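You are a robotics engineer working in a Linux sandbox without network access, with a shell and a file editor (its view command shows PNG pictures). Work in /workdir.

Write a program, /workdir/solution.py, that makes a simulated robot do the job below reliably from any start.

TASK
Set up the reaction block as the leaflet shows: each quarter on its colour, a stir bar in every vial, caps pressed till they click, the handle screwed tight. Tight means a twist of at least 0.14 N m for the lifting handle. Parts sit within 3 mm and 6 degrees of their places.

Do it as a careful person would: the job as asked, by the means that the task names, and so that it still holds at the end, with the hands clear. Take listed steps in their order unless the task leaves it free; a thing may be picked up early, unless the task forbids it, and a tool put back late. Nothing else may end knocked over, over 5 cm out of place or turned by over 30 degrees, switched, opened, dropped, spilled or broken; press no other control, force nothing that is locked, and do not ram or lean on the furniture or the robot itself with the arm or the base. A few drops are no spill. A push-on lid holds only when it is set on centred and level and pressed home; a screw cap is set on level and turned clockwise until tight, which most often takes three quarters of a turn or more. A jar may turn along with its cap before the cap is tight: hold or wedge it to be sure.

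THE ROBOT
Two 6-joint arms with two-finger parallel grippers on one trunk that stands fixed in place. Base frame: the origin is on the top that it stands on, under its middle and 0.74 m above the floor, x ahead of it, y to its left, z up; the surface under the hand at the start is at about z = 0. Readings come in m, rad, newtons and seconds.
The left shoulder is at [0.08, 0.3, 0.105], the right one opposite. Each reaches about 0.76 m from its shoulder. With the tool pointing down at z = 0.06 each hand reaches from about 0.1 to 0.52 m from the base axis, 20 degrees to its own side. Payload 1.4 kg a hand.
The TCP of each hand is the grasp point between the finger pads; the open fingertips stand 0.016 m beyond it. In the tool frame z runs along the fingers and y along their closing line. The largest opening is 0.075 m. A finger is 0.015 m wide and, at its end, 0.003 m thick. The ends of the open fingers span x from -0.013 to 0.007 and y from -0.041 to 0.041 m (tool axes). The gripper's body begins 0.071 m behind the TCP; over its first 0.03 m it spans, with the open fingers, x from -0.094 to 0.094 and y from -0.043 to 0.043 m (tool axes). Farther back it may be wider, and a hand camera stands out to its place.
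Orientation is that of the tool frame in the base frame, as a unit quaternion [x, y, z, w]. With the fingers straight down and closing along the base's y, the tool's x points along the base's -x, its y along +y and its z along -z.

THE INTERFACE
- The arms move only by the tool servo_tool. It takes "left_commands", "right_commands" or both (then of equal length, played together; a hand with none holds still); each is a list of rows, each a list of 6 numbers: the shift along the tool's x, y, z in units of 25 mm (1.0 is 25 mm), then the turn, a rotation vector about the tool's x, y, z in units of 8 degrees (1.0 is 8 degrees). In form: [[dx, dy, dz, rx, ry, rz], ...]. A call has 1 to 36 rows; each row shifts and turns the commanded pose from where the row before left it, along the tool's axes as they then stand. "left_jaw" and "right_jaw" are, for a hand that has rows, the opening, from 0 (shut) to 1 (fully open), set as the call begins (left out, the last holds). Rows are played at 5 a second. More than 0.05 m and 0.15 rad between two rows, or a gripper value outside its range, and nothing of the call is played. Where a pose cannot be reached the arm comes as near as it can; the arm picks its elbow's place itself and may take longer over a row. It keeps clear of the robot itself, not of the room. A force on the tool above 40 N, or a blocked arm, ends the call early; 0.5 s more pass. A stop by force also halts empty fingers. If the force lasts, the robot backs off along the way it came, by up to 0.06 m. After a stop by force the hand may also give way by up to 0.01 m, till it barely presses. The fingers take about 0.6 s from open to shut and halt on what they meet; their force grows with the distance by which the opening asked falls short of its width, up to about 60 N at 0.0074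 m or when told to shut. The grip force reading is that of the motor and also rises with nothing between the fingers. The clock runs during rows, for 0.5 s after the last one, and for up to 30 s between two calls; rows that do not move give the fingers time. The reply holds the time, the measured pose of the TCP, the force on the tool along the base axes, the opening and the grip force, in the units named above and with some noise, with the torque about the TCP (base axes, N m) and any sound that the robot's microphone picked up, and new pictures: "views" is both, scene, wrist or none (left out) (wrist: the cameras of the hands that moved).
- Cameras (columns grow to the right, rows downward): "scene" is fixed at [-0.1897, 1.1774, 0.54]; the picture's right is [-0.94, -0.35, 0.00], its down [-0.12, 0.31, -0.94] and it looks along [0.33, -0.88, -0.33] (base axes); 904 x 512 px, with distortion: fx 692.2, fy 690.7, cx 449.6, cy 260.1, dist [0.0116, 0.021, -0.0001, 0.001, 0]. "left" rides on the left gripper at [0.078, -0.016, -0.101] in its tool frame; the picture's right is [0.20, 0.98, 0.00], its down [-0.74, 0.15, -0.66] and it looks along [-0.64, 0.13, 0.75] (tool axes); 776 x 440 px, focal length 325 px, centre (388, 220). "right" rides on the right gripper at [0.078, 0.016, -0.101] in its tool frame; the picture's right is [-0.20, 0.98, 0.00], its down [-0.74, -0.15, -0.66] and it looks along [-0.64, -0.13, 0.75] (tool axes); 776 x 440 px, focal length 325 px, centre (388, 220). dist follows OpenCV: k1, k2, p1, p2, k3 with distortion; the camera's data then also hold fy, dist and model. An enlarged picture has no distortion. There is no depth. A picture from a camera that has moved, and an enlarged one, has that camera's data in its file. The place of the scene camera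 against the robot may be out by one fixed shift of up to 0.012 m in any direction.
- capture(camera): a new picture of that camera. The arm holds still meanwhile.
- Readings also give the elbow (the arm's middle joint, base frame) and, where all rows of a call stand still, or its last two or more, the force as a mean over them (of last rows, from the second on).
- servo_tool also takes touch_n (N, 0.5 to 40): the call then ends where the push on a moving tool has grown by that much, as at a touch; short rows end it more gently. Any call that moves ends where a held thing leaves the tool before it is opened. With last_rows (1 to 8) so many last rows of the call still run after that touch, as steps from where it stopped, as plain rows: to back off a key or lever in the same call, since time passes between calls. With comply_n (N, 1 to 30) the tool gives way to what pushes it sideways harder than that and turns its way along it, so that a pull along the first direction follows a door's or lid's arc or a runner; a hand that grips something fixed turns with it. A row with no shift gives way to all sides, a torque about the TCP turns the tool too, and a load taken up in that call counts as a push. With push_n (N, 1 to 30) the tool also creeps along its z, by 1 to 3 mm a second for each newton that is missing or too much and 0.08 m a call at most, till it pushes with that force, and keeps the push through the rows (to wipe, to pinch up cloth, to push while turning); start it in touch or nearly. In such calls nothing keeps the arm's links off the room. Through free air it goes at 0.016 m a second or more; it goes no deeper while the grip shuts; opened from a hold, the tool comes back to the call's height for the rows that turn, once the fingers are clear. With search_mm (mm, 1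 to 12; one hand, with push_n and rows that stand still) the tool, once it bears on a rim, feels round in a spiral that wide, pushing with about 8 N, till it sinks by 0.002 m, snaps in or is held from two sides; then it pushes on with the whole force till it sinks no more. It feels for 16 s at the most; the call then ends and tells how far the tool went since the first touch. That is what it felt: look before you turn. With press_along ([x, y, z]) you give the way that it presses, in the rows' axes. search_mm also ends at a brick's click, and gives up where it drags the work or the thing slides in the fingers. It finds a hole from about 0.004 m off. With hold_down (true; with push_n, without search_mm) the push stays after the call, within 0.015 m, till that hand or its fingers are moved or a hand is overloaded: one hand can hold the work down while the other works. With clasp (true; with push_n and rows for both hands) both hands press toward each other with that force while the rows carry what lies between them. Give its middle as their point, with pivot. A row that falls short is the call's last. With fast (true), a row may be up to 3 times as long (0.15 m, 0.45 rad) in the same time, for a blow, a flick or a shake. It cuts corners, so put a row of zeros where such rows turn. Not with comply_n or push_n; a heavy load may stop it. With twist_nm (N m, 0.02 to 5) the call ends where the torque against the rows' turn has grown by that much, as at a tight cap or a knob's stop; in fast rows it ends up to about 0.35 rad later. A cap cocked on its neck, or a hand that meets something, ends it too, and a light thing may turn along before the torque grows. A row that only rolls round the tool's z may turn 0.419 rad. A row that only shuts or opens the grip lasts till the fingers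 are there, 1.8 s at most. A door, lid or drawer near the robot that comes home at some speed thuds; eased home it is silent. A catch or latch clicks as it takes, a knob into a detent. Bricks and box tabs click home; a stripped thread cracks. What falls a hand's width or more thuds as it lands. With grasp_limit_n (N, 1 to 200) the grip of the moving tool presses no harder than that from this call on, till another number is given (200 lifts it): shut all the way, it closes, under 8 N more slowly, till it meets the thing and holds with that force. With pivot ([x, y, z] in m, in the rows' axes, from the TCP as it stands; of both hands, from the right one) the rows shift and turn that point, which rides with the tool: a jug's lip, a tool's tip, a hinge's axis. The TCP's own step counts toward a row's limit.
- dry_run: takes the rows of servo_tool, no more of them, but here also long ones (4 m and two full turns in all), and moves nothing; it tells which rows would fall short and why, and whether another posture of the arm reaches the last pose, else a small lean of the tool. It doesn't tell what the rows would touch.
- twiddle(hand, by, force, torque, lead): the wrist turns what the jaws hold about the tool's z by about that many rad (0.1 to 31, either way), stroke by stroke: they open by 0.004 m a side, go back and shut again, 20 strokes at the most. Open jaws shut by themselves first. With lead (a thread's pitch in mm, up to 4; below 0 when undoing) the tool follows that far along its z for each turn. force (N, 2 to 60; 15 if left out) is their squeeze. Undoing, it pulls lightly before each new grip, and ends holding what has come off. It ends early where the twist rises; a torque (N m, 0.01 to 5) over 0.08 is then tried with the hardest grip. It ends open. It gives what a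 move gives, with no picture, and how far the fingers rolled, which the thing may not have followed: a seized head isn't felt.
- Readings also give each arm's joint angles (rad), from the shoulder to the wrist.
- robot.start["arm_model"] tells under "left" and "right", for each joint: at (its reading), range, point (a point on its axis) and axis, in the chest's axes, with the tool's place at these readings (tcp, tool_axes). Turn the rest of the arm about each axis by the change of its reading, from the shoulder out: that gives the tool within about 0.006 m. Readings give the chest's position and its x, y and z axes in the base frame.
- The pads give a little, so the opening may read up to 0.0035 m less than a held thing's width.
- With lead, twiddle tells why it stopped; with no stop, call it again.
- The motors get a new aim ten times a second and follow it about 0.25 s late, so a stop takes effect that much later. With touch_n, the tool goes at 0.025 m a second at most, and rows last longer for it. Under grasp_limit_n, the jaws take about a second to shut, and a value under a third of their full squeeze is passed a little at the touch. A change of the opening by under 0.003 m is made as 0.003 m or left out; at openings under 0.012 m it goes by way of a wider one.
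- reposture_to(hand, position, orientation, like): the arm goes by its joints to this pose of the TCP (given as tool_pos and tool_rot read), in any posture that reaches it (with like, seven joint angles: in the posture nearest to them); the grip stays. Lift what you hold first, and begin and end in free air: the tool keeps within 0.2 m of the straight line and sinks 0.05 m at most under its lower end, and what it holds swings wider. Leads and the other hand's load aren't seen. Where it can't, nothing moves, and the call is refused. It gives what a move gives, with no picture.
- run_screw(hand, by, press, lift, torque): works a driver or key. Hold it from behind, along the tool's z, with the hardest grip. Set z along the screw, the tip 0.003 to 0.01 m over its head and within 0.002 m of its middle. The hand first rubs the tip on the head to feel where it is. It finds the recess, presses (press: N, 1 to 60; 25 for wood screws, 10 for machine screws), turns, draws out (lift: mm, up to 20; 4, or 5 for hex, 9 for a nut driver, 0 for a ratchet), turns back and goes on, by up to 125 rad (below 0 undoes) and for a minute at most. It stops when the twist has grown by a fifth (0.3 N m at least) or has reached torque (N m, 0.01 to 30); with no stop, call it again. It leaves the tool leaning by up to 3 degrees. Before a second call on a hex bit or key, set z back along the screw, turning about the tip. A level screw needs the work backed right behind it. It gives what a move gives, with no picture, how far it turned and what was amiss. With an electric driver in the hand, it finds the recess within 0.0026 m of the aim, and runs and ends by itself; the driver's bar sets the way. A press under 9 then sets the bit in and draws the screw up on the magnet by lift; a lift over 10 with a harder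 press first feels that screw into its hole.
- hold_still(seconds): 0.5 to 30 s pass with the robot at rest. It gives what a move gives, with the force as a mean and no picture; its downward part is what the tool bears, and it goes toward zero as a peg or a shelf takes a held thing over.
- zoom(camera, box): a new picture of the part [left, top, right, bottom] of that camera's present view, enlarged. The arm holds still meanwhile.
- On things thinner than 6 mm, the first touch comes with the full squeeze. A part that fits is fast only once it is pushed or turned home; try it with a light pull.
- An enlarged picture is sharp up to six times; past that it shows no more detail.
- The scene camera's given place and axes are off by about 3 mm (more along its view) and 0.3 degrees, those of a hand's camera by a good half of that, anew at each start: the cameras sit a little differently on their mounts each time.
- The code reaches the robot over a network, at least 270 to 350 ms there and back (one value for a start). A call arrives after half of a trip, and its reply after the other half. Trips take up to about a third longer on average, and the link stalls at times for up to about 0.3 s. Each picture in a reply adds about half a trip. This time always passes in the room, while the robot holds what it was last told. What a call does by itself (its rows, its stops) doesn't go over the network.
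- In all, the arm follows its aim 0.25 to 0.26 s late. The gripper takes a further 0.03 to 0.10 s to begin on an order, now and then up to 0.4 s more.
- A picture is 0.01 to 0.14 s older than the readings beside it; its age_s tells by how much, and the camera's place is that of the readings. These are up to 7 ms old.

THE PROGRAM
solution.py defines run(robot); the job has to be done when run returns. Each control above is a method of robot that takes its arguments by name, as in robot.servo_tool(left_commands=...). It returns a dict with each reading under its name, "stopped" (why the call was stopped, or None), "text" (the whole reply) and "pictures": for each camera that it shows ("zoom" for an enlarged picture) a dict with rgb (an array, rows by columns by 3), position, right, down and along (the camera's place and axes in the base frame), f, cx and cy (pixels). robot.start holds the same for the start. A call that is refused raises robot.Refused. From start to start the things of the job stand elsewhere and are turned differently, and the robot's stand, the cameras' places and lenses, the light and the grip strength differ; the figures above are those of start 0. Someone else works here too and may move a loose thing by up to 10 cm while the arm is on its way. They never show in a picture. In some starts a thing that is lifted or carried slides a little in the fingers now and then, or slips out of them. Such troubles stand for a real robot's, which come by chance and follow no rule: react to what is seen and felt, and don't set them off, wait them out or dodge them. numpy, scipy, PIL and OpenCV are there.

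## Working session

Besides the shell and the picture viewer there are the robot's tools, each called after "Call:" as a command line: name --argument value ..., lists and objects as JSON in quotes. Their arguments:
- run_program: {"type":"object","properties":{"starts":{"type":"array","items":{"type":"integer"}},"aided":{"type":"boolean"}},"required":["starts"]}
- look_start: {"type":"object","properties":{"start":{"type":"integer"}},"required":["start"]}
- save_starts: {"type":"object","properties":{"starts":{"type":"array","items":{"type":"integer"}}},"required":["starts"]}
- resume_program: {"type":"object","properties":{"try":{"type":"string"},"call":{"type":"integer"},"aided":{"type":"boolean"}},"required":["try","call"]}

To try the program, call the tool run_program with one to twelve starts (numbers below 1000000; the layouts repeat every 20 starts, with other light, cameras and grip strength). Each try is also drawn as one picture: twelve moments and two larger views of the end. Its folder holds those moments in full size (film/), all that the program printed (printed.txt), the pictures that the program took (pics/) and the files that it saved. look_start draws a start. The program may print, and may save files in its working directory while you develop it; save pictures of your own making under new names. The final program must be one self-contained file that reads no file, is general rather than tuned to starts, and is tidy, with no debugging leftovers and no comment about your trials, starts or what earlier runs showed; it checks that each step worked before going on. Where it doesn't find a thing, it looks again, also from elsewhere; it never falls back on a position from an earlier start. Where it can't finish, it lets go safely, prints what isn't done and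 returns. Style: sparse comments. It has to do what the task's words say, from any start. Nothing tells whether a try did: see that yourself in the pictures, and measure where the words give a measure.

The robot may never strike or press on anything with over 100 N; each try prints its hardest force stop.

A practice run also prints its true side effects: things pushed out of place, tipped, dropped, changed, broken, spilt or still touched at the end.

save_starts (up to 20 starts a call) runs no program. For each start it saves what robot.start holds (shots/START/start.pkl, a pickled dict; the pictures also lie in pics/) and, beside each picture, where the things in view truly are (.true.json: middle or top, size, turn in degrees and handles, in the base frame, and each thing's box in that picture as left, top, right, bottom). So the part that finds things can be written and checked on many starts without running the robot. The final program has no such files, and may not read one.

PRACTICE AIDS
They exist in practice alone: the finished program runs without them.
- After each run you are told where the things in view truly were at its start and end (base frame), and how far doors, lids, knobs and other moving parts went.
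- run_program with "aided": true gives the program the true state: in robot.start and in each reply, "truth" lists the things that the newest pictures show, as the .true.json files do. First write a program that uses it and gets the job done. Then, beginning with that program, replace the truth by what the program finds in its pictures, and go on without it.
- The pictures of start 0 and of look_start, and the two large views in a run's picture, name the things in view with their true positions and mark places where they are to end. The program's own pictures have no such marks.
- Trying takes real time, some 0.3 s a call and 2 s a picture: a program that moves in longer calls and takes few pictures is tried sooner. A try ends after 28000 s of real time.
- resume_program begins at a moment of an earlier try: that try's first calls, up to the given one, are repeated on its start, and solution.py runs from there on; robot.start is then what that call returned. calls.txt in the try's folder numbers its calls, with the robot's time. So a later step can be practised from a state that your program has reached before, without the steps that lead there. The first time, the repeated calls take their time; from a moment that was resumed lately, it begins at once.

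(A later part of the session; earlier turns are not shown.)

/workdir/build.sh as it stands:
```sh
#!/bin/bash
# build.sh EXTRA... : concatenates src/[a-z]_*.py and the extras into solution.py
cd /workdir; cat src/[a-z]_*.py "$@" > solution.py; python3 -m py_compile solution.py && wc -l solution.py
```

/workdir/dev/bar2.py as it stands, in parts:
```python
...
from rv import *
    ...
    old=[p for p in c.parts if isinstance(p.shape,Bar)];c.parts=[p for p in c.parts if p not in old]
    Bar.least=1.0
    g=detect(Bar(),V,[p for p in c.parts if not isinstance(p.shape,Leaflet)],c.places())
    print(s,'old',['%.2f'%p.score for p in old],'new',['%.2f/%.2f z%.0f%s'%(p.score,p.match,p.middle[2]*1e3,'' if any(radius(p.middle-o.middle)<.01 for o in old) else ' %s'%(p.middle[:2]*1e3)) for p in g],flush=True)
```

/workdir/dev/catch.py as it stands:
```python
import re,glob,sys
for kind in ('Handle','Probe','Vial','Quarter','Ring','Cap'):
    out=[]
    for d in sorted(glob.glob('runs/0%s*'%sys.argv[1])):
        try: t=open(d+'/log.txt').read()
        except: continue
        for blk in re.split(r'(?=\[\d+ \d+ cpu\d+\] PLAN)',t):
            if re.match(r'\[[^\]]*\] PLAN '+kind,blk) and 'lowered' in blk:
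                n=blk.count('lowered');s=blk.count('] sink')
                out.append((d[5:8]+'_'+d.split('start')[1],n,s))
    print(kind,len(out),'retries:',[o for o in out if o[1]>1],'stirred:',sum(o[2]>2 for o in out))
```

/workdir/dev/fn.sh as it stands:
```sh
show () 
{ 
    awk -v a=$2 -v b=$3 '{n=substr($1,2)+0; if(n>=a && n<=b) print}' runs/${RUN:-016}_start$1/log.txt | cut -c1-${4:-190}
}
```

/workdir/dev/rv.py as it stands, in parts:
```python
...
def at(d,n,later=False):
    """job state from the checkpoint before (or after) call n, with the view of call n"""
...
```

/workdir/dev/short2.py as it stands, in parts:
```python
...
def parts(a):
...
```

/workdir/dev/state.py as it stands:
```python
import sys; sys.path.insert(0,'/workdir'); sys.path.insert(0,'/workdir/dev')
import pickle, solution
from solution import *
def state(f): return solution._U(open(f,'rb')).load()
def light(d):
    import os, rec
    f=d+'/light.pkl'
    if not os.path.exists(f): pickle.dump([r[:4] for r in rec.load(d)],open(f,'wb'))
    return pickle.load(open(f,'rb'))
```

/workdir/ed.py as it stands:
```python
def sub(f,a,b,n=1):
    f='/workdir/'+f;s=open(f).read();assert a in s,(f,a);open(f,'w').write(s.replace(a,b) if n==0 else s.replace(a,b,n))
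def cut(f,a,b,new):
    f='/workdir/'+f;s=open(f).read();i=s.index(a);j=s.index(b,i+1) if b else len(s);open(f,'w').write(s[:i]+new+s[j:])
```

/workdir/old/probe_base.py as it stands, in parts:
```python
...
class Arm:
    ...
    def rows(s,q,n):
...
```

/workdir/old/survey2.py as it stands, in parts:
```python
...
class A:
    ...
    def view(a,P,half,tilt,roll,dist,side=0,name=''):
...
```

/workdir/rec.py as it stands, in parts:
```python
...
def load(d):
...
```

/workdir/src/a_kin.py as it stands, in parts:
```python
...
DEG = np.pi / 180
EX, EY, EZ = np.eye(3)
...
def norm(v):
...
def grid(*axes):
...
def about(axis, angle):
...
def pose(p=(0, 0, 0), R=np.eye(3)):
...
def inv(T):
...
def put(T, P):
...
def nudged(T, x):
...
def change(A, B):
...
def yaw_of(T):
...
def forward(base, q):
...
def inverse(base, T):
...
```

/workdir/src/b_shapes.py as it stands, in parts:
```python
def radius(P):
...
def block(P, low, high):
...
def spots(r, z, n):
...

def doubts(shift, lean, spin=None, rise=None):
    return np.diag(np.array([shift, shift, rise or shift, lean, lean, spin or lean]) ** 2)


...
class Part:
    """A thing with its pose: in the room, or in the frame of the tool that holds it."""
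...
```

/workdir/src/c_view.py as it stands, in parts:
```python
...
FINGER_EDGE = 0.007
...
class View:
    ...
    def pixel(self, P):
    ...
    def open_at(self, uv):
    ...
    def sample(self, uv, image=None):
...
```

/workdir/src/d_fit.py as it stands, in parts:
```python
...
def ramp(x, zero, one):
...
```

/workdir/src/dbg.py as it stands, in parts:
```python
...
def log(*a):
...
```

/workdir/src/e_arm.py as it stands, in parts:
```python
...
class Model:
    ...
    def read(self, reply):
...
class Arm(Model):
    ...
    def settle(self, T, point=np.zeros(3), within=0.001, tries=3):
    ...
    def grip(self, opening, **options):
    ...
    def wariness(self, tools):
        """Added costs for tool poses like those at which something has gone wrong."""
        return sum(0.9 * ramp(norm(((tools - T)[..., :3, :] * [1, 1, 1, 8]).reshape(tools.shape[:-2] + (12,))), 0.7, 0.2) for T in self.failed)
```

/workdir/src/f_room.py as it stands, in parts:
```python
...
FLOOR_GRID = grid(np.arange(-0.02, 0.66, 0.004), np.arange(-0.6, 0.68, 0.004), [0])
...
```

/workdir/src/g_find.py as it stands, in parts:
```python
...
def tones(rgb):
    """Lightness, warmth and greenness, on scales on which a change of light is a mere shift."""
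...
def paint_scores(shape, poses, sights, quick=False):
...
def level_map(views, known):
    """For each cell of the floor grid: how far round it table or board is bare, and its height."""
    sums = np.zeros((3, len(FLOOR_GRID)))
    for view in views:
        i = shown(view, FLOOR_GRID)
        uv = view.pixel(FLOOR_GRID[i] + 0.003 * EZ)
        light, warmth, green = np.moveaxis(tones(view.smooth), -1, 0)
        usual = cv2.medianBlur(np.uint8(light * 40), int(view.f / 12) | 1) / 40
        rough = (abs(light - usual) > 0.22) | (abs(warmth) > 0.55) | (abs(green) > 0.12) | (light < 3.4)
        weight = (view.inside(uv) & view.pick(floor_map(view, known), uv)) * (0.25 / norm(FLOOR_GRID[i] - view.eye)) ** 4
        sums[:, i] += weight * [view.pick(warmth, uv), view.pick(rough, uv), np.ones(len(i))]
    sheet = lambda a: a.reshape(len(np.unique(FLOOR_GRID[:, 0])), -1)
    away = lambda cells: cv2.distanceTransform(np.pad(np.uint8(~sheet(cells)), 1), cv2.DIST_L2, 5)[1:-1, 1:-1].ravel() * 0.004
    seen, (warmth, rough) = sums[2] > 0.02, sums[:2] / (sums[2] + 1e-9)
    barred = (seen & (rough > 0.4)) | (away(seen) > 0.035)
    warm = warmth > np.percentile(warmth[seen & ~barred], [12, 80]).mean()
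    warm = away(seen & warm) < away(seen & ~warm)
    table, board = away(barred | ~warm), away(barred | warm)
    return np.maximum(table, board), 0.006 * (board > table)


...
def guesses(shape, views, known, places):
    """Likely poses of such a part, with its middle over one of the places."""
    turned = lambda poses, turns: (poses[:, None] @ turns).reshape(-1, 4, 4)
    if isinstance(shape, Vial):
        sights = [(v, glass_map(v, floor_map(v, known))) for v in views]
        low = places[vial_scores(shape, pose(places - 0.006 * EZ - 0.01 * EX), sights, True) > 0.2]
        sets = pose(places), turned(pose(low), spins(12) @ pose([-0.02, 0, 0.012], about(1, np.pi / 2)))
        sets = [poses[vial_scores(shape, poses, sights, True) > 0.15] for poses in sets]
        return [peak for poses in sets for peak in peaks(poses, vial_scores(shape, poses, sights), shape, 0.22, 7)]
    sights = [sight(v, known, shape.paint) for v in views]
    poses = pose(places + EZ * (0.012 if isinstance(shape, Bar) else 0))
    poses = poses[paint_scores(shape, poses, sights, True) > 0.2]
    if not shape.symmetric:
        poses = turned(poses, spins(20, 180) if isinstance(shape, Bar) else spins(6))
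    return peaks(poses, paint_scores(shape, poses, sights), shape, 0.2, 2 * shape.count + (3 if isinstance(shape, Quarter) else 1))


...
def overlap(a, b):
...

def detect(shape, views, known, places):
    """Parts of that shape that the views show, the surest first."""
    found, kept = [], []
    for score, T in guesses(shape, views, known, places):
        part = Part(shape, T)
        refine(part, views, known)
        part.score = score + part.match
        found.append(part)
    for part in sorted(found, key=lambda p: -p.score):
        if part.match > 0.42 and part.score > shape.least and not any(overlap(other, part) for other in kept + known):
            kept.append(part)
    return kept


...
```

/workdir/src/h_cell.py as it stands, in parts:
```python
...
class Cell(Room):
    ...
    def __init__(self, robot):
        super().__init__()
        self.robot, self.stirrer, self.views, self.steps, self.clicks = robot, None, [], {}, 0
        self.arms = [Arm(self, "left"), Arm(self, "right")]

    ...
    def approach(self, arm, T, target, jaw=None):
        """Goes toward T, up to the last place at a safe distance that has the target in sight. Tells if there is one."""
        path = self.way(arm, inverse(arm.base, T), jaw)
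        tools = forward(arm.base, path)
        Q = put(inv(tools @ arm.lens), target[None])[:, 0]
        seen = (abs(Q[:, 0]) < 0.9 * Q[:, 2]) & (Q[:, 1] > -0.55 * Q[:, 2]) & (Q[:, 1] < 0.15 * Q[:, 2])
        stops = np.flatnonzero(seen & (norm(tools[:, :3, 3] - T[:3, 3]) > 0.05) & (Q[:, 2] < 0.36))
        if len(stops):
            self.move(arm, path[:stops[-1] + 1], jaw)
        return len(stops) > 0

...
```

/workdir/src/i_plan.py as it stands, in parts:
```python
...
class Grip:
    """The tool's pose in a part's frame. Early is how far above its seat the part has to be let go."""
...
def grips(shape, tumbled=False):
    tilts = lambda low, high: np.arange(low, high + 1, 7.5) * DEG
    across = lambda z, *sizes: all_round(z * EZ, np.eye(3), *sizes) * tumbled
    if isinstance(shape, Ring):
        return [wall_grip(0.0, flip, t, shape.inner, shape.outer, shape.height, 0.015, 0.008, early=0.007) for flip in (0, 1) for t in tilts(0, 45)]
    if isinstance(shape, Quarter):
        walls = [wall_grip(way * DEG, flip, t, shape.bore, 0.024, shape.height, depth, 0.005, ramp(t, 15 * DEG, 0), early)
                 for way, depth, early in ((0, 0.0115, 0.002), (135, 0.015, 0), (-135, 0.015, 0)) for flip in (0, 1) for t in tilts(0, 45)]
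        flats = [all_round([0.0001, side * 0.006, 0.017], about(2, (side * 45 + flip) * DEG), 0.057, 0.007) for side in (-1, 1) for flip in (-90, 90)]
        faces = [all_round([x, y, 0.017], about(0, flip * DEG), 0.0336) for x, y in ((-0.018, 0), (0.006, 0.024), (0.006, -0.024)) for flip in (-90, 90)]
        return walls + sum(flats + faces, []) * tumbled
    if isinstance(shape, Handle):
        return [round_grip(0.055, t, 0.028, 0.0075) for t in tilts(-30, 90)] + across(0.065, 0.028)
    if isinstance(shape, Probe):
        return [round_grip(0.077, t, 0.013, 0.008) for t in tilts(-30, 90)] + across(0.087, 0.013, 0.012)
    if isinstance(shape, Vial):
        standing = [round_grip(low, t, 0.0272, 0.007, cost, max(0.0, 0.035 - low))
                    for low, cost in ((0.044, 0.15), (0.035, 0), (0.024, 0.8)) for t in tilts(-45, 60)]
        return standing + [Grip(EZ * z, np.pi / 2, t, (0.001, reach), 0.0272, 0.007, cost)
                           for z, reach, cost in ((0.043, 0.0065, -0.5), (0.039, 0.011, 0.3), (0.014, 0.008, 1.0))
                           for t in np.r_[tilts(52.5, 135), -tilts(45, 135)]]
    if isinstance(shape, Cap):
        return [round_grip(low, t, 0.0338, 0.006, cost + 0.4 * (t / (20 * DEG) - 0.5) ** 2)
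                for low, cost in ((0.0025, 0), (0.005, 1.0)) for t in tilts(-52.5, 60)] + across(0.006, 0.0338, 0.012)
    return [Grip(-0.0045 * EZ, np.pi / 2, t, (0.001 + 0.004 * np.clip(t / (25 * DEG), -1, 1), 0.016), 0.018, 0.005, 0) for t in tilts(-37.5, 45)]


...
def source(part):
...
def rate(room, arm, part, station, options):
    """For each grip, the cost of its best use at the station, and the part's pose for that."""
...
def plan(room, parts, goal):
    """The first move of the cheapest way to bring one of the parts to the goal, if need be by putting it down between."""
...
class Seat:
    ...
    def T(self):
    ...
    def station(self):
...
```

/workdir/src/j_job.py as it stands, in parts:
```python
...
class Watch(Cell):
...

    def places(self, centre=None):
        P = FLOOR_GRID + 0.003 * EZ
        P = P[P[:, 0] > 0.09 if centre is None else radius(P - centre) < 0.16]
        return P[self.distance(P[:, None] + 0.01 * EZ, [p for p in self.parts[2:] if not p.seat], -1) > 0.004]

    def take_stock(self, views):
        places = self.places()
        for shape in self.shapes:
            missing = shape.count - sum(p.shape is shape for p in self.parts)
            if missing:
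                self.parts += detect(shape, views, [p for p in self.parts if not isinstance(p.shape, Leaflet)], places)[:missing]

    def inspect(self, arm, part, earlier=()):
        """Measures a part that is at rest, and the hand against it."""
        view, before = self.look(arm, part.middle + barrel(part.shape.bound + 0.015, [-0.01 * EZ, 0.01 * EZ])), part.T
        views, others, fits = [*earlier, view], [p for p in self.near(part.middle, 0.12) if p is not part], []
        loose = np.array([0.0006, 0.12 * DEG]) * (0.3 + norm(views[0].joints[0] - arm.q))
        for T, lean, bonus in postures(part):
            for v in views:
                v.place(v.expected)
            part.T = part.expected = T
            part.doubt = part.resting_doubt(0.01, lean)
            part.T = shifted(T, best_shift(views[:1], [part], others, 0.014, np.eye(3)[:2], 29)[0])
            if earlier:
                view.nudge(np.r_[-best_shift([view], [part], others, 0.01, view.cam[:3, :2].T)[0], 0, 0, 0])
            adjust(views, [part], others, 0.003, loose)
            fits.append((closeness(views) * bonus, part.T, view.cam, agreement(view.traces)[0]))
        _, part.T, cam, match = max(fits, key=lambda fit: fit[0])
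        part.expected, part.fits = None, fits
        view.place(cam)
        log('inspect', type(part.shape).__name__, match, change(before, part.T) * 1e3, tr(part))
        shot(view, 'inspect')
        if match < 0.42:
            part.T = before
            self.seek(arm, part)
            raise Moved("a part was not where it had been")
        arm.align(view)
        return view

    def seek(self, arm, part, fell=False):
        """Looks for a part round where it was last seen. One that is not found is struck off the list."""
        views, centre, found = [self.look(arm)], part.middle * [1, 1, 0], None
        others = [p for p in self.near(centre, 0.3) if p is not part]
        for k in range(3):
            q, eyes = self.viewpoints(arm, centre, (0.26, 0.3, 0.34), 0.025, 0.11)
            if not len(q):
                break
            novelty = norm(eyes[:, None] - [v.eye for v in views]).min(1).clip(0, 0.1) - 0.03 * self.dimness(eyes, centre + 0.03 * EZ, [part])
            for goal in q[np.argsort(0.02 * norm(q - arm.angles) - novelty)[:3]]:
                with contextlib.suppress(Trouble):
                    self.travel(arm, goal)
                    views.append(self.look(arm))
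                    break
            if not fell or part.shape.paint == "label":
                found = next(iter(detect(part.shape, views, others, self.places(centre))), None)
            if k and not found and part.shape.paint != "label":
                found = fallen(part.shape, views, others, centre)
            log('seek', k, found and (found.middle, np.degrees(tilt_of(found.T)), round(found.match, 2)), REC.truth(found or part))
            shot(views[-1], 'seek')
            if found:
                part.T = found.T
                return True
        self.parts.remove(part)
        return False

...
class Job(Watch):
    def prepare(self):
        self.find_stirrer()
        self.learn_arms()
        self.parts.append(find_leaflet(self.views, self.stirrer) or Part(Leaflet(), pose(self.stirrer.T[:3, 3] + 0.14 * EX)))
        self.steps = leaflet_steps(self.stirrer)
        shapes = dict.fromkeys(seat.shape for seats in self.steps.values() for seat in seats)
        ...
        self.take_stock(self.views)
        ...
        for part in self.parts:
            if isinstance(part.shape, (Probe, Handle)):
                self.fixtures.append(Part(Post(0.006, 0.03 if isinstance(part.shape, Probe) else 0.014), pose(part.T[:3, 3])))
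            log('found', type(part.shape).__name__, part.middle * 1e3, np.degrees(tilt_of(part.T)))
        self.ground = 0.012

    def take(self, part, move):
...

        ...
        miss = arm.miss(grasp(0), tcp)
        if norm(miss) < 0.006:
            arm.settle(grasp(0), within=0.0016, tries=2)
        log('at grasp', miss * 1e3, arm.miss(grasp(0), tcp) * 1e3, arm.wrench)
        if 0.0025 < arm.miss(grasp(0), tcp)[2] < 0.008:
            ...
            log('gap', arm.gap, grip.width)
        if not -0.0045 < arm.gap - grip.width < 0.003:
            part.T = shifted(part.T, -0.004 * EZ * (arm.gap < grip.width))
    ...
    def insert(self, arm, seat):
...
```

```bash
cd /workdir; python3 - <<'E'
import sys; sys.path.insert(0,'/workdir')
from ed import *
sub('src/b_shapes.py','''def doubts(shift''','''class Saddle(Shape):
    """The small block across which a stir bar is laid out."""
    outer, height = 0.009, 0.016

    def distance(self, P):
        return block(P, (-0.0075, -0.004, 0), (0.0075, 0.004, self.height))


def doubts(shift''',1)
sub('src/g_find.py','''def detect(shape, views, known, places):''','''def genuine(part, views):
    """An empty saddle has the outline of a stir bar, but is no paler than what is round it."""
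    def paleness(view, P):
        uv = view.pixel(put(part.T, P))
        light, warmth, green = tones(view.sample(uv[view.open_at(uv)])).T
        return light - 1.2 * (abs(warmth) + abs(green))

    if not isinstance(part.shape, Bar):
        return True
    top, around = grid((-0.0015, 0, 0.0015), np.linspace(-0.005, 0.005, 5), [0.002]), spots(0.016, -0.004, 24)
    samples = ((paleness(view, top), paleness(view, around)) for view in views)
    return any(min(len(a), len(b)) > 6 and np.percentile(a, 70) > np.median(b) + 0.24 for a, b in samples)


def detect(shape, views, known, places):''',1)
sub('src/g_find.py','''part.score > shape.least and not any(overlap(other, part) for other in kept + known):''','''part.score > shape.least and genuine(part, views) and not any(overlap(other, part) for other in kept + known):''',1)
sub('src/g_find.py','''    poses = pose(places + EZ * (0.012 if isinstance(shape, Bar) else 0))
    poses = poses[paint_scores(shape, poses, sights, True) > 0.2]''','''    poses = pose(places[paint_scores(shape, pose(places), sights, True) > 0.2])''',1)
sub('src/g_find.py','''    table, board = away(barred | ~warm), away(barred | warm)
    return np.maximum(table, board), 0.006 * (board > table)''','''    return np.maximum(away(barred | ~warm), away(barred | warm)), 0.006 * ~warm''',1)
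sub('src/j_job.py','''    def places(self, centre=None):
        P = FLOOR_GRID + 0.003 * EZ
        P = P[P[:, 0] > 0.09 if centre is None else radius(P - centre) < 0.16]
        return P[self.distance(P[:, None] + 0.01 * EZ, [p for p in self.parts[2:] if not p.seat], -1) > 0.004]

    def take_stock(self, views):
        places = self.places()
        for shape in self.shapes:
            missing = shape.count - sum(p.shape is shape for p in self.parts)
            if missing:
                self.parts += detect(shape, views, [p for p in self.parts if not isinstance(p.shape, Leaflet)], places)[:missing]
''','''    def places(self, shape, centre=None):
        """Where such a part may rest. A stir bar is on its saddle at first, and most likely not if it has to be sought."""
        P = FLOOR_GRID + 0.003 * EZ
        if isinstance(shape, Bar):
            P[:, 2] = self.level[1] + 0.006 if self.level else 0.015
        P = P[P[:, 0] > 0.09 if centre is None else radius(P - centre) < 0.16]
        skip = [p for p in self.parts[2:] if not p.seat] + [p for p in self.fixtures if isinstance(p.shape, Saddle)]
        return P[self.distance(P[:, None] * [1, 1, 0] + 0.013 * EZ, skip, -1) > 0.004]

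    def take_stock(self, views):
        for shape in self.shapes:
            missing = shape.count - sum(p.shape is shape for p in self.parts)
            if missing:
                self.parts += detect(shape, views, [p for p in self.parts if not isinstance(p.shape, Leaflet)], self.places(shape))[:missing]
''',1)
sub('src/j_job.py','self.places(centre)','self.places(part.shape, centre)',1)
sub('src/j_job.py','        if match < 0.42:\n','        if match < 0.42 or not genuine(part, [view]):\n',1)
sub('src/h_cell.py','''        self.robot, self.stirrer, self.views, self.steps, self.clicks = robot, None, [], {}, 0
''','''        self.robot, self.stirrer, self.level, self.views, self.steps, self.clicks = robot, None, None, [], {}, 0
''',1)
sub('src/j_job.py','''pose(part.T[:3, 3])))
            log('found\'''','''pose(part.T[:3, 3])))
            if isinstance(part.shape, Bar):
                self.fixtures.append(Part(Saddle(), pose(part.middle * [1, 1, 0], about(2, yaw_of(part.T)))))
            log('found\'''',1)
sub('src/i_plan.py','''    return [Grip(-0.0045 * EZ, np.pi / 2, t, (0.001 + 0.004 * np.clip(t / (25 * DEG), -1, 1), 0.016), 0.018, 0.005, 0) for t in tilts(-37.5, 45)]''',
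'''    return [Grip(-0.0045 * EZ, closing, t, (0.001 + 0.004 * np.clip(t / (25 * DEG), -1, 1), 0.016), width, 0.005, cost)
            for closing, width, cost in ((np.pi / 2, 0.018, 0), (0, 0.0072, 0.8)) for t in tilts(-37.5, 45)]''',1)
sub('src/e_arm.py','''        """Added costs for tool poses like those at which something has gone wrong."""
        return sum(0.9 * ramp(norm(((tools - T)[..., :3, :] * [1, 1, 1, 8]).reshape(tools.shape[:-2] + (12,))), 0.7, 0.2) for T in self.failed)
''','''        """Added costs for tool poses like those at which something has gone wrong, and for closing along the same line there."""
        alike = lambda T: ramp(norm(((tools - T)[..., :3, :] * [1, 1, 1, 8]).reshape(tools.shape[:-2] + (12,))), 0.7, 0.2)
        in_line = lambda T: (norm(tools[..., :3, 3] - T[:3, 3]) < 0.025) * (tools[..., :3, 1] @ T[:3, 1]) ** 4
        return sum(0.7 * alike(T) for T in self.failed) + sum(0.3 * in_line(T) for arm in self.cell.arms for T in arm.failed)
''',1)
sub('src/h_cell.py','''        stops = np.flatnonzero(seen &''','''        if jaw:
            x, y, z = np.linspace(arm.mount[:3, 3], put(inv(tools), target[None])[:, 0], 40).T
            seen &= ~((x < FINGER_EDGE + 0.006) & (abs(abs(y) - jaw / 2 - 0.004) < 0.012) & (z < 0.022)).any(1)
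        stops = np.flatnonzero(seen &''',1)
sub('src/j_job.py','''        if norm(miss) < 0.006:
            arm.settle(grasp(0), within=0.0016, tries=2)
''','''        for within in (0.0016, 0.002, 0.0028, 0.0028) * (norm(miss) < 0.006):
            arm.settle(grasp(0), within=within, tries=1)
''',1)
sub('src/j_job.py','''        if not -0.0045 < arm.gap - grip.width < 0.003:''','''        if not -0.0009 - 8e-5 * shape.squeeze < arm.gap - grip.width < 0.003:''',1)
E
sed -i 's/(0.0016, 0.002, 0.0028, 0.0028) \* (norm(miss) < 0.006):/(0.0016, 0.002, 0.0028, 0.0028) if norm(miss) < 0.006 else ():/' src/j_job.py; ./build.sh src/dbg.py dev/x_run.py; cat dev/x_run.py; cat dev/plan1.py
```

```text
2470 solution.py
_run=run
def run(robot):
    robot=Recorder(robot)
    try: _run(robot);log('DONE')
    except Exception: log(traceback.format_exc());print('FAILED')
from data import *
import time
def world(s):
    c,truth,G=data(s);lf,keep=pickle.load(open(rundir(s)+'/found.pkl','rb'));c.parts.append(Part(Leaflet(),lf));c.ground=.012;c.steps=S=leaflet_steps(c.stirrer);L=list(S.values())
    KINDS=dict([('ring',L[0][0].shape),*[(x.shape.paint+' q',x.shape) for x in L[1]],('handle',L[2][0].shape),('cap',L[5][0].shape),('probe',L[6][0].shape),('glass',L[3][0].shape),('bar',L[4][0].shape)])
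    P=[Part(KINDS[n],T) for n,T in keep];c.parts+=P;c.level=level_map(c.views,[c.stirrer]+[p for p in P if p.shape.paint!="label"]);return c,P
if __name__=='__main__':
  for s in map(int,sys.argv[1:]):
    c,P=world(s);out='%2d'%s;t0=time.time()
    for nm,seats in list(c.steps.items())[:int(os.environ.get("N",9))]:
        seats=list(seats);out+=' |'+nm.split()[-1][:2]
        while seats:
            seat=hardest(c,seats);seats.remove(seat);goal=seat.station();cand=[p for p in P if p.shape is seat.shape and not p.seat];out+=' '
            for k in range(6):
                p,m=plan(c,cand,goal);cand=[p]
                if not np.isfinite(m.cost): out+='INF';break
                arm=m.arm;out+=arm.name[0]+('%.1f'%m.cost if k==0 else '')
                park=stance(arm,*PARK);g=m.grip;T=m.source@g.T
                if c.route(arm,inverse(arm.base,shifted(T,m.source[:3,:3]@g.back*HOVER)),g.opening,park) is None: out+='!a'
                D=rate(c,arm,p,m.station,[g])[1][0];c.parts.remove(p);arm.held=p;p.local=inv(g.T)
                if c.route(arm,inverse(arm.base,shifted(D@g.T,m.station.rise*EZ)),g.width,inverse(arm.base,shifted(T,.036*EZ))) is None: out+='!b'
                arm.held=None;c.parts.append(p);p.T=D if m.station.final else m.station.after.poses[0]
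                if m.station is goal: break
            p.T=goal.poses[0] if nm!='stir bars' else shifted(goal.poses[0],-.063*EZ);p.seat=seat;seat.part=p
    print(out,'t%.0f'%(time.time()-t0),flush=True)
```

```bash
cd /workdir/dev; ls x_*; cat x_res*.py 2>/dev/null | head -40; sed -i 's/c.parts if not isinstance(p.shape,Leaflet)\],c.places())/c.parts if not isinstance(p.shape,Leaflet)],c.places(Bar()))/; s/    Bar.least=1.0/    c.level=None/' bar2.py; export OMP_NUM_THREADS=1 OPENBLAS_NUM_THREADS=1; (python3 bar2.py 017 22 24 26 27 28 29 & python3 bar2.py 017 30 31 40 43 58 59; wait)
```

```text
x_run.py
x_run_old.py
x_settle.py
x_survey.py
x_trim.py
30 old ['1.66', '1.60', '1.58', '1.36'] new ['1.66/0.83 z16', '1.60/0.84 z17', '1.58/0.84 z17', '1.37/0.77 z18']
22 old ['1.73', '1.62', '1.57', '1.49'] new ['1.73/0.87 z17', '1.62/0.90 z20', '1.57/0.84 z18', '1.49/0.85 z20']
31 old ['1.74', '1.66', '1.65', '1.63'] new ['1.74/0.86 z15', '1.66/0.85 z17', '1.65/0.83 z18', '1.63/0.85 z17']
24 old ['1.75', '1.72', '1.70', '1.65'] new ['1.75/0.85 z17', '1.72/0.88 z17', '1.70/0.86 z14', '1.65/0.85 z17']
40 old ['1.65', '1.64', '1.58', '1.52'] new ['1.64/0.87 z17', '1.62/0.88 z18', '1.58/0.91 z17', '1.52/0.81 z17']
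26 old ['1.64', '1.64', '1.62', '1.60'] new ['1.64/0.87 z15', '1.64/0.85 z15', '1.62/0.85 z17', '1.60/0.83 z16']
43 old ['1.58', '1.55', '1.50', '1.40'] new ['1.58/0.82 z17', '1.55/0.85 z18', '1.49/0.83 z20', '1.40/0.83 z20']
27 old ['1.77', '1.71', '1.70', '1.64'] new ['1.77/0.89 z13', '1.71/0.85 z16', '1.70/0.84 z16', '1.64/0.83 z16']
58 old ['1.65', '1.61', '1.54', '1.52'] new ['1.65/0.85 z12', '1.61/0.81 z14', '1.54/0.83 z12', '1.52/0.74 z12']
28 old ['1.60', '1.58', '1.54', '1.53'] new ['1.60/0.82 z17', '1.58/0.87 z18', '1.54/0.82 z18', '1.53/0.81 z18']
59 old ['1.74', '1.73', '1.69', '1.62'] new ['1.74/0.88 z18', '1.73/0.91 z16', '1.69/0.89 z16', '1.62/0.83 z16']
29 old ['1.73', '1.69', '1.67', '1.62'] new ['1.73/0.88 z14', '1.69/0.84 z16', '1.67/0.85 z15', '1.62/0.81 z14']
```

```bash
cd /workdir/dev; cat > bar5.py <<'E'
from rv import *
np.set_printoptions(precision=1,suppress=True,linewidth=200)
d='../runs/017_start28'
c0=state(sorted(glob.glob(d+'/state/*.pkl'))[0])
sad=[Part(Saddle(),pose(p.middle*[1,1,0],about(2,yaw_of(p.T)))) for p in c0.parts if isinstance(p.shape,Bar)]
print([p.T[:3,3]*1e3 for p in sad])
for calls,centre in (((438,440),(.274,-.185)),((452,454),(.306,-.057)),((457,459,461,463),(.283,-.047)),((477,479),(.272,-.255))):
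    V=[]
    for n in calls:
        c,arm,v,_=at(d,n);V.append(v)
    c.fixtures+=sad;shape=[p for p in c.parts if isinstance(p.shape,Bar)][0].shape
    others=[p for p in c.parts if not isinstance(p.shape,(Leaflet,Bar))]
    print(calls,[(p.middle*1e3,round(p.score,2)) for p in detect(shape,V,others,c.places(shape,np.r_[centre,0]))])
for f in ('0549','0582','0426'):
    c,arm,part,earlier,v=state(d+'/look/%s_bar.pkl'%f);c.fixtures+=sad;c.level=c0.level
    for a in c.arms:a.failed=[]
    seat=[s for s in c.steps['stir bars'] if not s.part][0]
    for k in range(4):
        p,m=plan(c,[part],seat.station());print(f,part.middle*1e3,'%.2f'%m.cost,m.arm.name,m.grip.width,'tilt %.0f'%np.degrees(np.arccos(-m.grip.T[2,2])),m.station.final)
        m.arm.failed.append(m.source@m.grip.T)
E
python3 bar5.py
```

```text
[array([ 271.7, -255.1,    0. ]), array([ 274. , -185.3,    0. ]), array([279.9, -45.8,   0. ]), array([ 277.5, -115.7,    0. ])]
(438, 440) [(array([284.3, -47.4,   8.5]), np.float64(1.74)), (array([ 277.7, -265.5,   12.3]), np.float64(1.53)), (array([ 281.1, -193.9,    7. ]), np.float64(1.44))]
(452, 454) [(array([263.5, -35.1,  11.6]), np.float64(1.43))]
(457, 459, 461, 463) [(array([264. , -35.5,  11.4]), np.float64(1.75))]
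(477, 479) [(array([ 201.3, -224.1,    5.4]), np.float64(1.41))]
0549 [265.5 -28.1  10.2] 2.72 right 0.018 tilt 30 True
0549 [265.5 -28.1  10.2] 3.58 right 0.0072 tilt 38 True
0549 [265.5 -28.1  10.2] 3.72 right 0.018 tilt 30 True
0549 [265.5 -28.1  10.2] 4.22 left 0.0072 tilt 38 True
0582 [269.7 -28.1  11.5] 2.26 right 0.018 tilt 30 True
0582 [269.7 -28.1  11.5] 3.26 right 0.018 tilt 30 True
0582 [269.7 -28.1  11.5] 4.26 right 0.018 tilt 30 True
0582 [269.7 -28.1  11.5] 5.26 right 0.018 tilt 30 True
0426 [283.1 -47.   17.9] 1.38 left 0.018 tilt 30 True
0426 [283.1 -47.   17.9] 2.38 left 0.018 tilt 30 True
0426 [283.1 -47.   17.9] 2.84 left 0.018 tilt 30 True
0426 [283.1 -47.   17.9] 3.68 left 0.018 tilt 30 True
```

```bash
cd /workdir/dev; cat > bar6.py <<'E'
from rv import *
np.set_printoptions(precision=1,suppress=True,linewidth=200)
d='../runs/017_start28'
c0=state(sorted(glob.glob(d+'/state/*.pkl'))[0])
sad=[Part(Saddle(),pose(p.middle*[1,1,0],about(2,yaw_of(p.T)))) for p in c0.parts if isinstance(p.shape,Bar)]
c,arm,part,earlier,v=state(d+'/look/0582_bar.pkl');c.level=c0.level
for a in c.arms:a.failed=[]
print(np.degrees([yaw_of(part.T),yaw_of(sad[2].T),yaw_of(c.stirrer.T)]),c.stirrer.T[:3,3])
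seat=[s for s in c.steps['stir bars'] if not s.part][0]
for k in range(2):
    for a in c.arms:
        print(a.name,'take',rate(c,a,part,source(part),grips(part.shape))[0]);print('   put',rate(c,a,None,seat.station(),grips(part.shape))[0])
    c.fixtures+=sad
E
python3 bar6.py
```

```text
[78.5 -0.9  1.3] [ 0.3  0.1 -0. ]
left take [inf inf inf inf 0.4 0.1 1.  inf inf inf inf inf inf inf inf inf 0.3 0.1 0.1 0.1 0.2 0.2 0.9 3. ]
   put [0.4 0.5 0.7 1.2 inf inf inf inf 3.  1.7 1.  1.  0.4 0.5 0.7 1.2 inf inf inf 1.7 1.3 1.2 1.1 0.9]
right take [inf inf inf inf inf inf inf 0.3 0.1 0.1 0.1 inf inf 0.9 0.3 0.1 0.1 0.1 0.1 0.2 0.2 0.3 1.  3.1]
   put [0.5 0.6 1.4 inf inf inf inf inf 1.9 0.7 0.6 0.7 0.4 0.5 1.2 inf inf inf inf inf 2.1 0.7 0.6 0.7]
left take [inf inf inf inf inf inf inf inf inf inf inf inf inf inf inf inf inf inf inf inf inf inf inf inf]
   put [0.4 0.5 0.7 1.2 inf inf inf inf 3.  1.7 1.  1.  0.4 0.5 0.7 1.2 inf inf inf 1.7 1.3 1.2 1.1 0.9]
right take [inf inf inf inf inf inf inf 0.9 1.1 1.3 1.7 inf inf inf inf inf inf inf inf inf inf inf inf inf]
   put [0.5 0.6 1.4 inf inf inf inf inf 1.9 0.7 0.6 0.7 0.4 0.5 1.2 inf inf inf inf inf 2.1 0.7 0.6 0.7]
```

```bash
cd /workdir; python3 - <<'E'
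import sys; sys.path.insert(0,'/workdir')
from ed import *
sub('src/b_shapes.py','''    """The small block across which a stir bar is laid out."""
    outer, height = 0.009, 0.016

    def distance(self, P):
        return block(P, (-0.0075, -0.004, 0), (0.0075, 0.004, self.height))
''','''    """The small block across which a stir bar is laid out. Its place is known only roughly, so it is avoided but bars nothing."""
    outer, height = 0.009, 0.016

    def distance(self, P):
        return np.maximum(block(P, (-0.0075, -0.004, 0), (0.0075, 0.004, self.height)), 0.0015)
''',1)
E
./build.sh src/dbg.py dev/x_run.py; cd dev; python3 bar5.py | tail -12; source fn.sh; cd ..; RUN=017 show 26 335 350 170;  RUN=017 show 27 252 265 170; RUN=017 show 28 296 312 170; grep -E "follow|holder" runs/017_start26/log.txt | cut -c1-150
```

```text
2470 solution.py
0549 [265.5 -28.1  10.2] 2.59 right 0.018 tilt 30 True
0549 [265.5 -28.1  10.2] 3.58 right 0.0072 tilt 38 True
0549 [265.5 -28.1  10.2] 3.59 right 0.018 tilt 30 True
0549 [265.5 -28.1  10.2] 4.22 left 0.0072 tilt 38 True
0582 [269.7 -28.1  11.5] 2.26 right 0.018 tilt 30 True
0582 [269.7 -28.1  11.5] 3.26 right 0.018 tilt 30 True
0582 [269.7 -28.1  11.5] 3.60 right 0.0072 tilt 30 True
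0582 [269.7 -28.1  11.5] 4.26 right 0.018 tilt 30 True
0426 [283.1 -47.   17.9] 1.38 left 0.018 tilt 30 True
0426 [283.1 -47.   17.9] 2.38 left 0.018 tilt 30 True
0426 [283.1 -47.   17.9] 2.84 left 0.018 tilt 30 True
0426 [283.1 -47.   17.9] 3.68 left 0.018 tilt 30 True
[335 797 cpu48] align 0.8366 320 cam [-0.616  0.7    0.672  1.163 -3.629 -1.137]
[335 797 cpu48] verify [-0.312  0.727  0.315] [  0.522 -29.927] [np.float64(0.86), np.float64(0.78), np.float64(0.77), np.float64(0.77), np.float64(0.53), np.float64(0.52
[335 797 cpu52] PLAN Vial label 1.1486 left [461.546 -74.451  34.74 ] tilt 37.5  [390.06   90.023  74.923]
[338 812 cpu52] inspect Vial 0.592 [ -0.372  -2.623   0.653 -19.337  11.85    0.119] TR [nan nan nan] tilt -1/1
[343 820 cpu52] at grasp [-1.485  0.728 -1.879] [-1.791  2.346 -3.849] [ 3.5  -3.4   0.9   0.01 -0.03  0.  ]
[345 823 cpu52] TROUBLE the grip failed
[345 823 cpu55] PLAN Vial label 1.5801 left [461.54  -76.477  35.395] tilt 45.0  [390.06   90.023  74.923]
[347 828 cpu55] inspect Vial 0.5379 [ 0.794 -0.09   0.432 -0.158 -2.45  -0.029] TR [nan nan nan] tilt -1/1
[350 833 cpu55] at grasp [-0.663  0.069 -0.515] [-0.663  0.069 -0.515] [-4.5   4.3  -1.2   0.05 -0.01  0.02]
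[252 642 cpu37] inspect Vial 0.8289 [-0.3    0.292 -0.07   0.405  5.219  0.006] TR [nan nan nan] tilt -1/1
[259 652 cpu37] at grasp [-0.243  3.075 -2.213] [-1.108  1.608 -3.726] [-5.6   9.6  -1.8  -0.1   0.01  0.06]
[261 655 cpu37] TROUBLE the grip failed
[261 655 cpu40] PLAN Vial label 2.186 left [ 355.678 -162.415   34.046] tilt 30.0  [372.573 129.822  74.879]
[263 661 cpu40] inspect Vial 0.6075 [-2.646  0.175 -2.871 -3.897  8.58   0.049] TR [nan nan nan] tilt -1/0
[265 663 cpu40] inspect Vial 0.6857 [ 0.246 -0.075  0.014  4.477  3.319  0.018] TR [nan nan nan] tilt -1/1
[296 720 cpu42] align 0.8129 229 cam [ 0.114  0.034 -0.552 -0.282  2.288  2.214]
[296 720 cpu42] verify [0.41  0.385 0.618] [   0.483 -139.953] [np.float64(0.87), np.float64(0.8), np.float64(0.53), np.float64(0.6), np.float64(0.81), np.float64(0.46)] 
[296 720 cpu47] PLAN Vial label 1.1675 left [492.478 -47.974  35.098] tilt 37.5  [318.752 128.98   76.53 ]
[298 729 cpu47] inspect Vial 0.6402 [ 4.064  1.944 -1.706  8.601  0.37  -0.029] TR [nan nan nan] tilt -1/0
[300 733 cpu48] inspect Vial 0.5228 [ 0.538  0.608 -0.803  5.331  0.145 -0.044] TR [nan nan nan] tilt -1/1
[306 742 cpu48] at grasp [-0.08   1.339 -2.305] [-0.286  0.311 -5.319] [ 5.9  -4.9   0.5   0.05 -0.03  0.02]
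[308 746 cpu48] TROUBLE the grip failed
[308 746 cpu50] PLAN Vial label 1.5898 left [497.096 -45.853  32.589] tilt 45.0  [318.752 128.98   76.53 ]
[310 752 cpu50] inspect Vial 0.6648 [-0.794  1.696  0.651  2.861  4.268 -0.039] TR [nan nan nan] tilt -1/1
[312 756 cpu50] at grasp [ 0.574 -0.489  0.601] [ 0.574 -0.489  0.601] [-4.6   2.9   0.3   0.   -0.02 -0.01]
```

```bash
cd /workdir/dev; cat > tr4.py <<'E'
from state import *
np.set_printoptions(precision=2,suppress=True,linewidth=200)
class M(Model):
    def __init__(s,n): s.name=n;s.side=1 if n=='left' else -1;s.link=None;s.base=np.array([.06,.3*s.side,0])
for s in (22,28,27,58):
    L=light('../runs/017_start%d'%s);rows=[]
    for a,b,c in zip(L,L[1:],L[2:]):
        if a[1]=='servo_tool' and b[1] in('zoom','capture') and 'left_tool_pos' in b[3]:
            n='left' if 'left_commands' in a[2] else 'right';m=M(n)
            m.read(a[3]);q0=m.q;m.read(b[3]);q1=m.q
            rows.append(np.r_[(q1-q0)*1e3,b[3]['clock']-a[3]['clock'],norm(forward(m.base,q1)[:3,3]-forward(m.base,q0)[:3,3])*1e3,len(a[2][n+'_commands'])])
    R=np.array(rows);print(s,len(R))
    if len(R):
      for m in (R[:,-1]<=2,R[:,-1]>2): print('  ',m.sum(),np.sqrt((R[m]**2).mean(0)),abs(R[m]).max(0))
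print([k for k in b[3]],[r[1] for r in L[100:110]])
E
python3 tr4.py
```

```text
22 0
28 0
27 0
58 0
['stopped', 'text', 'clock', 'left_tool_pos', 'left_tool_rot', 'left_force', 'left_wrist_torque', 'left_finger_gap', 'left_grasp_force', 'left_joint angles', 'left_elbow', 'right_tool_pos', 'right_tool_rot', 'right_force', 'right_wrist_torque', 'right_finger_gap', 'right_grasp_force', 'right_joint angles', 'right_elbow', "left joints allow a turn about the tool's z of", 'chest position', 'chest axes'] ['servo_tool', 'servo_tool', 'servo_tool', 'servo_tool', 'servo_tool', 'servo_tool', 'servo_tool', 'servo_tool', 'servo_tool', 'zoom']
```

```bash
cd /workdir/dev; cat > tr4.py <<'E'
from state import *
import rec
from scipy.spatial.transform import Rotation as Ro
np.set_printoptions(precision=2,suppress=True,linewidth=200)
for s in (22,28,27,58):
    L=rec.load('../runs/017_start%d'%s);rows=[]
    def tool(r,n): return pose(r[n+'_tool_pos'],Ro.from_quat(r[n+'_tool_rot']).as_matrix())
    def cam(p): return pose(p['position'],np.c_[p['right'],p['down'],p['along']])
    mount={n:inv(tool(L[0][3],n))@cam(L[0][4][n]) for n in('left','right')}
    for a,b in zip(L,L[1:]):
        if a[1]=='servo_tool' and b[1] in('zoom','capture'):
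            n=b[2]['camera']
            if n+'_commands' not in a[2]: continue
            p=next(iter(b[4].values()));d=change(tool(a[3],n),cam(p)@inv(mount[n]))
            rows.append(np.r_[d*1e3,len(a[2][n+'_commands'])])
    R=np.array(rows);print(s,len(R))
    for m in (R[:,-1]<=2,R[:,-1]>2): print('  ',m.sum(),np.sqrt((R[m]**2).mean(0)),abs(R[m]).max(0))
print({k:v for k,v in p.items() if k!='png'},b[3].keys())
E
python3 tr4.py
```

```text
22 129
   34 [0.67 0.68 0.51 1.54 1.38 1.58 1.96] [1.35 1.23 1.45 3.15 3.11 3.09 2.  ]
   95 [ 0.57  0.69  0.39  1.42  1.34  1.66 15.74] [ 1.39  1.57  1.56  3.11  3.44  6.55 35.  ]
28 140
   22 [0.88 1.1  0.46 1.43 1.83 1.33 1.75] [1.53 2.5  0.95 3.01 4.01 2.5  2.  ]
   118 [ 0.75  0.95  0.42  1.62  1.52  1.25 14.7 ] [ 1.82  2.6   1.36  4.53  3.62  4.36 34.  ]
27 128
   28 [1.15 0.99 0.51 1.35 1.65 1.27 1.95] [3.22 2.48 1.94 3.23 3.6  3.03 2.  ]
   100 [ 1.18  0.67  0.39  1.45  1.48  1.42 15.5 ] [ 3.21  2.07  1.32  5.67  4.24  5.35 36.  ]
58 138
   34 [0.83 0.96 0.62 0.99 1.05 1.59 1.93] [2.31 2.05 1.59 1.94 2.51 3.73 2.  ]
   104 [ 0.79  1.01  0.55  1.1   1.3   1.47 14.9 ] [ 2.12  2.78  2.4   4.42  6.39  3.44 35.  ]
{'position': array([0.23, 0.11, 0.27]), 'right': array([-0.07,  1.  , -0.07]), 'down': array([0.48, 0.09, 0.87]), 'along': array([ 0.87,  0.02, -0.48]), 'f': 825.3, 'cx': 367.7, 'cy': 557.9, 'age_s': 0.048} dict_keys(['stopped', 'text', 'clock', 'left_tool_pos', 'left_tool_rot', 'left_force', 'left_wrist_torque', 'left_finger_gap', 'left_grasp_force', 'left_joint angles', 'left_elbow', 'right_tool_pos', 'right_tool_rot', 'right_force', 'right_wrist_torque', 'right_finger_gap', 'right_grasp_force', 'right_joint angles', 'right_elbow', "right joints allow a turn about the tool's z of", 'chest position', 'chest axes'])
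```

```bash
cd /workdir/dev; cat > tr4.py <<'E'
from state import *
import rec
from scipy.spatial.transform import Rotation as Ro
np.set_printoptions(precision=2,suppress=True,linewidth=200)
class M(Model):
    def __init__(s,n): s.name=n;s.side=1 if n=='left' else -1;s.link=None;s.base=np.array([.06,.3*s.side,0])
def tool(r,n): return pose(r[n+'_tool_pos'],Ro.from_quat(r[n+'_tool_rot']).as_matrix())
def cam(p): return pose(p['position'],np.c_[p['right'],p['down'],p['along']])
for s in (22,28,27,58):
  L=[r[:4]+({c:{k:v for k,v in p.items() if k!='png'} for c,p in r[4].items()},) for r in rec.load('../runs/017_start%d'%s)]
  for n in ('left','right'):
    m=M(n);X=[];prev=None
    for a,b in zip(L,L[1:]):
        if 'left_tool_pos' in a[3]:
            q0=getattr(m,'q',None);m.read(a[3])
        if a[1]=='servo_tool' and b[1] in('zoom','capture') and b[2]['camera']==n and n+'_commands' in a[2]:
            p=next(iter(b[4].values()));X.append((m.q,q0,tool(a[3],n),cam(p),len(a[2][n+'_commands'])))
    D=np.array([inv(forward(m.base,x[0]))@x[3] for x in X]);mount=nudged(D[0],np.mean([change(D[0],d) for d in D],0))
    dq=np.array([inverse(m.base,x[3]@inv(mount))-x[0] for x in X])*1e3;sg=np.sign([x[0]-x[1] for x in X]);few=np.array([x[4]<=2 for x in X])
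    dp=np.array([change(forward(m.base,x[0]),x[3]@inv(mount))[:3] for x in X])*1e3
    print(s,n,len(X),'rms',dq.std(0),'along',(dq*sg)[~few].mean(0),(dq*sg)[few].mean(0) if few.any() else '','tcp',dp.std(0))
print(L[109][3],L[109][4])
E
python3 tr4.py
```

```text
22 left 96 rms [1.54 1.82 2.52 1.29 0.98 1.87] along [-0.08  0.32  0.08  0.1   0.2   0.23] [-0.11  0.07  0.22 -0.08  0.03  0.03] tcp [0.41 0.46 0.38]
22 right 33 rms [0.86 1.23 1.54 0.88 0.84 0.82] along [ 0.06  0.34  0.95 -0.05  0.09  0.19] [ 0.19  0.75 -1.99 -1.17 -0.07 -0.56] tcp [0.28 0.24 0.3 ]
28 left 95 rms [3.07 3.4  4.38 2.25 1.57 2.89] along [ 0.58 -0.42 -0.97  0.25 -0.04 -0.4 ] [-1.07  0.93 -0.09 -0.58  0.24  1.04] tcp [0.61 0.59 0.42]
28 right 45 rms [1.5  1.27 1.9  1.25 0.72 1.41] along [ 0.63 -0.04  0.04  0.15 -0.12 -0.08] [-0.81 -0.09  0.07  0.15  0.19 -0.69] tcp [0.3  0.42 0.26]
27 left 77 rms [3.93 2.42 3.08 2.82 1.42 4.09] along [ 1.54 -0.23 -1.2   0.45  0.38 -0.78] [-0.5   0.5   1.16  0.11  0.22 -0.41] tcp [0.55 0.65 0.44]
27 right 51 rms [1.04 1.52 2.15 1.08 0.68 1.05] along [ 0.48 -0.11 -0.75  0.06  0.04 -0.28] [ 0.28 -1.23 -0.54 -0.25  0.15 -0.27] tcp [0.35 0.33 0.35]
58 left 92 rms [2.56 2.28 3.12 1.55 1.09 2.71] along [-0.64  0.58  0.37  0.31  0.15  0.81] [ 0.2  -0.56 -0.21 -0.07  0.13 -0.15] tcp [0.51 0.67 0.33]
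58 right 46 rms [1.1  1.96 2.11 1.46 0.78 1.2 ] along [ 0.04  0.28  0.62 -0.27  0.1  -0.06] [ 0.45  0.45  0.88  0.67 -0.2   0.05] tcp [0.32 0.32 0.52]
{'stopped': None, 'text': '2.00 times; it has an f, cx and cy of its own', '2.00 times; it has an f, cx and cy of its own': ''} {'zoom': {'position': array([0.27, 0.15, 0.23]), 'right': array([-0.08,  0.99, -0.07]), 'down': array([0.57, 0.1 , 0.81]), 'along': array([ 0.82,  0.03, -0.58]), 'f': 650.9, 'cx': 278.0, 'cy': 440.0, 'age_s': 0.03}}
```

```bash
cd /workdir; python3 dev/catch.py '17' | tail -20; grep -h "TROUBLE" runs/017*/log.txt | cut -d']' -f2 | sort | uniq -c
```

```text
Handle 12 retries: [] stirred: 0
Probe 11 retries: [] stirred: 0
Vial 48 retries: [] stirred: 17
Quarter 48 retries: [] stirred: 0
Ring 12 retries: [] stirred: 0
Cap 44 retries: [('017_22', 2, 3)] stirred: 1
      1  TROUBLE a part had shifted
      7  TROUBLE a part was not where it had been
     19  TROUBLE the grip failed
      1  TROUBLE the part slid in the fingers
      2  TROUBLE the place is out of reach with this grip
```

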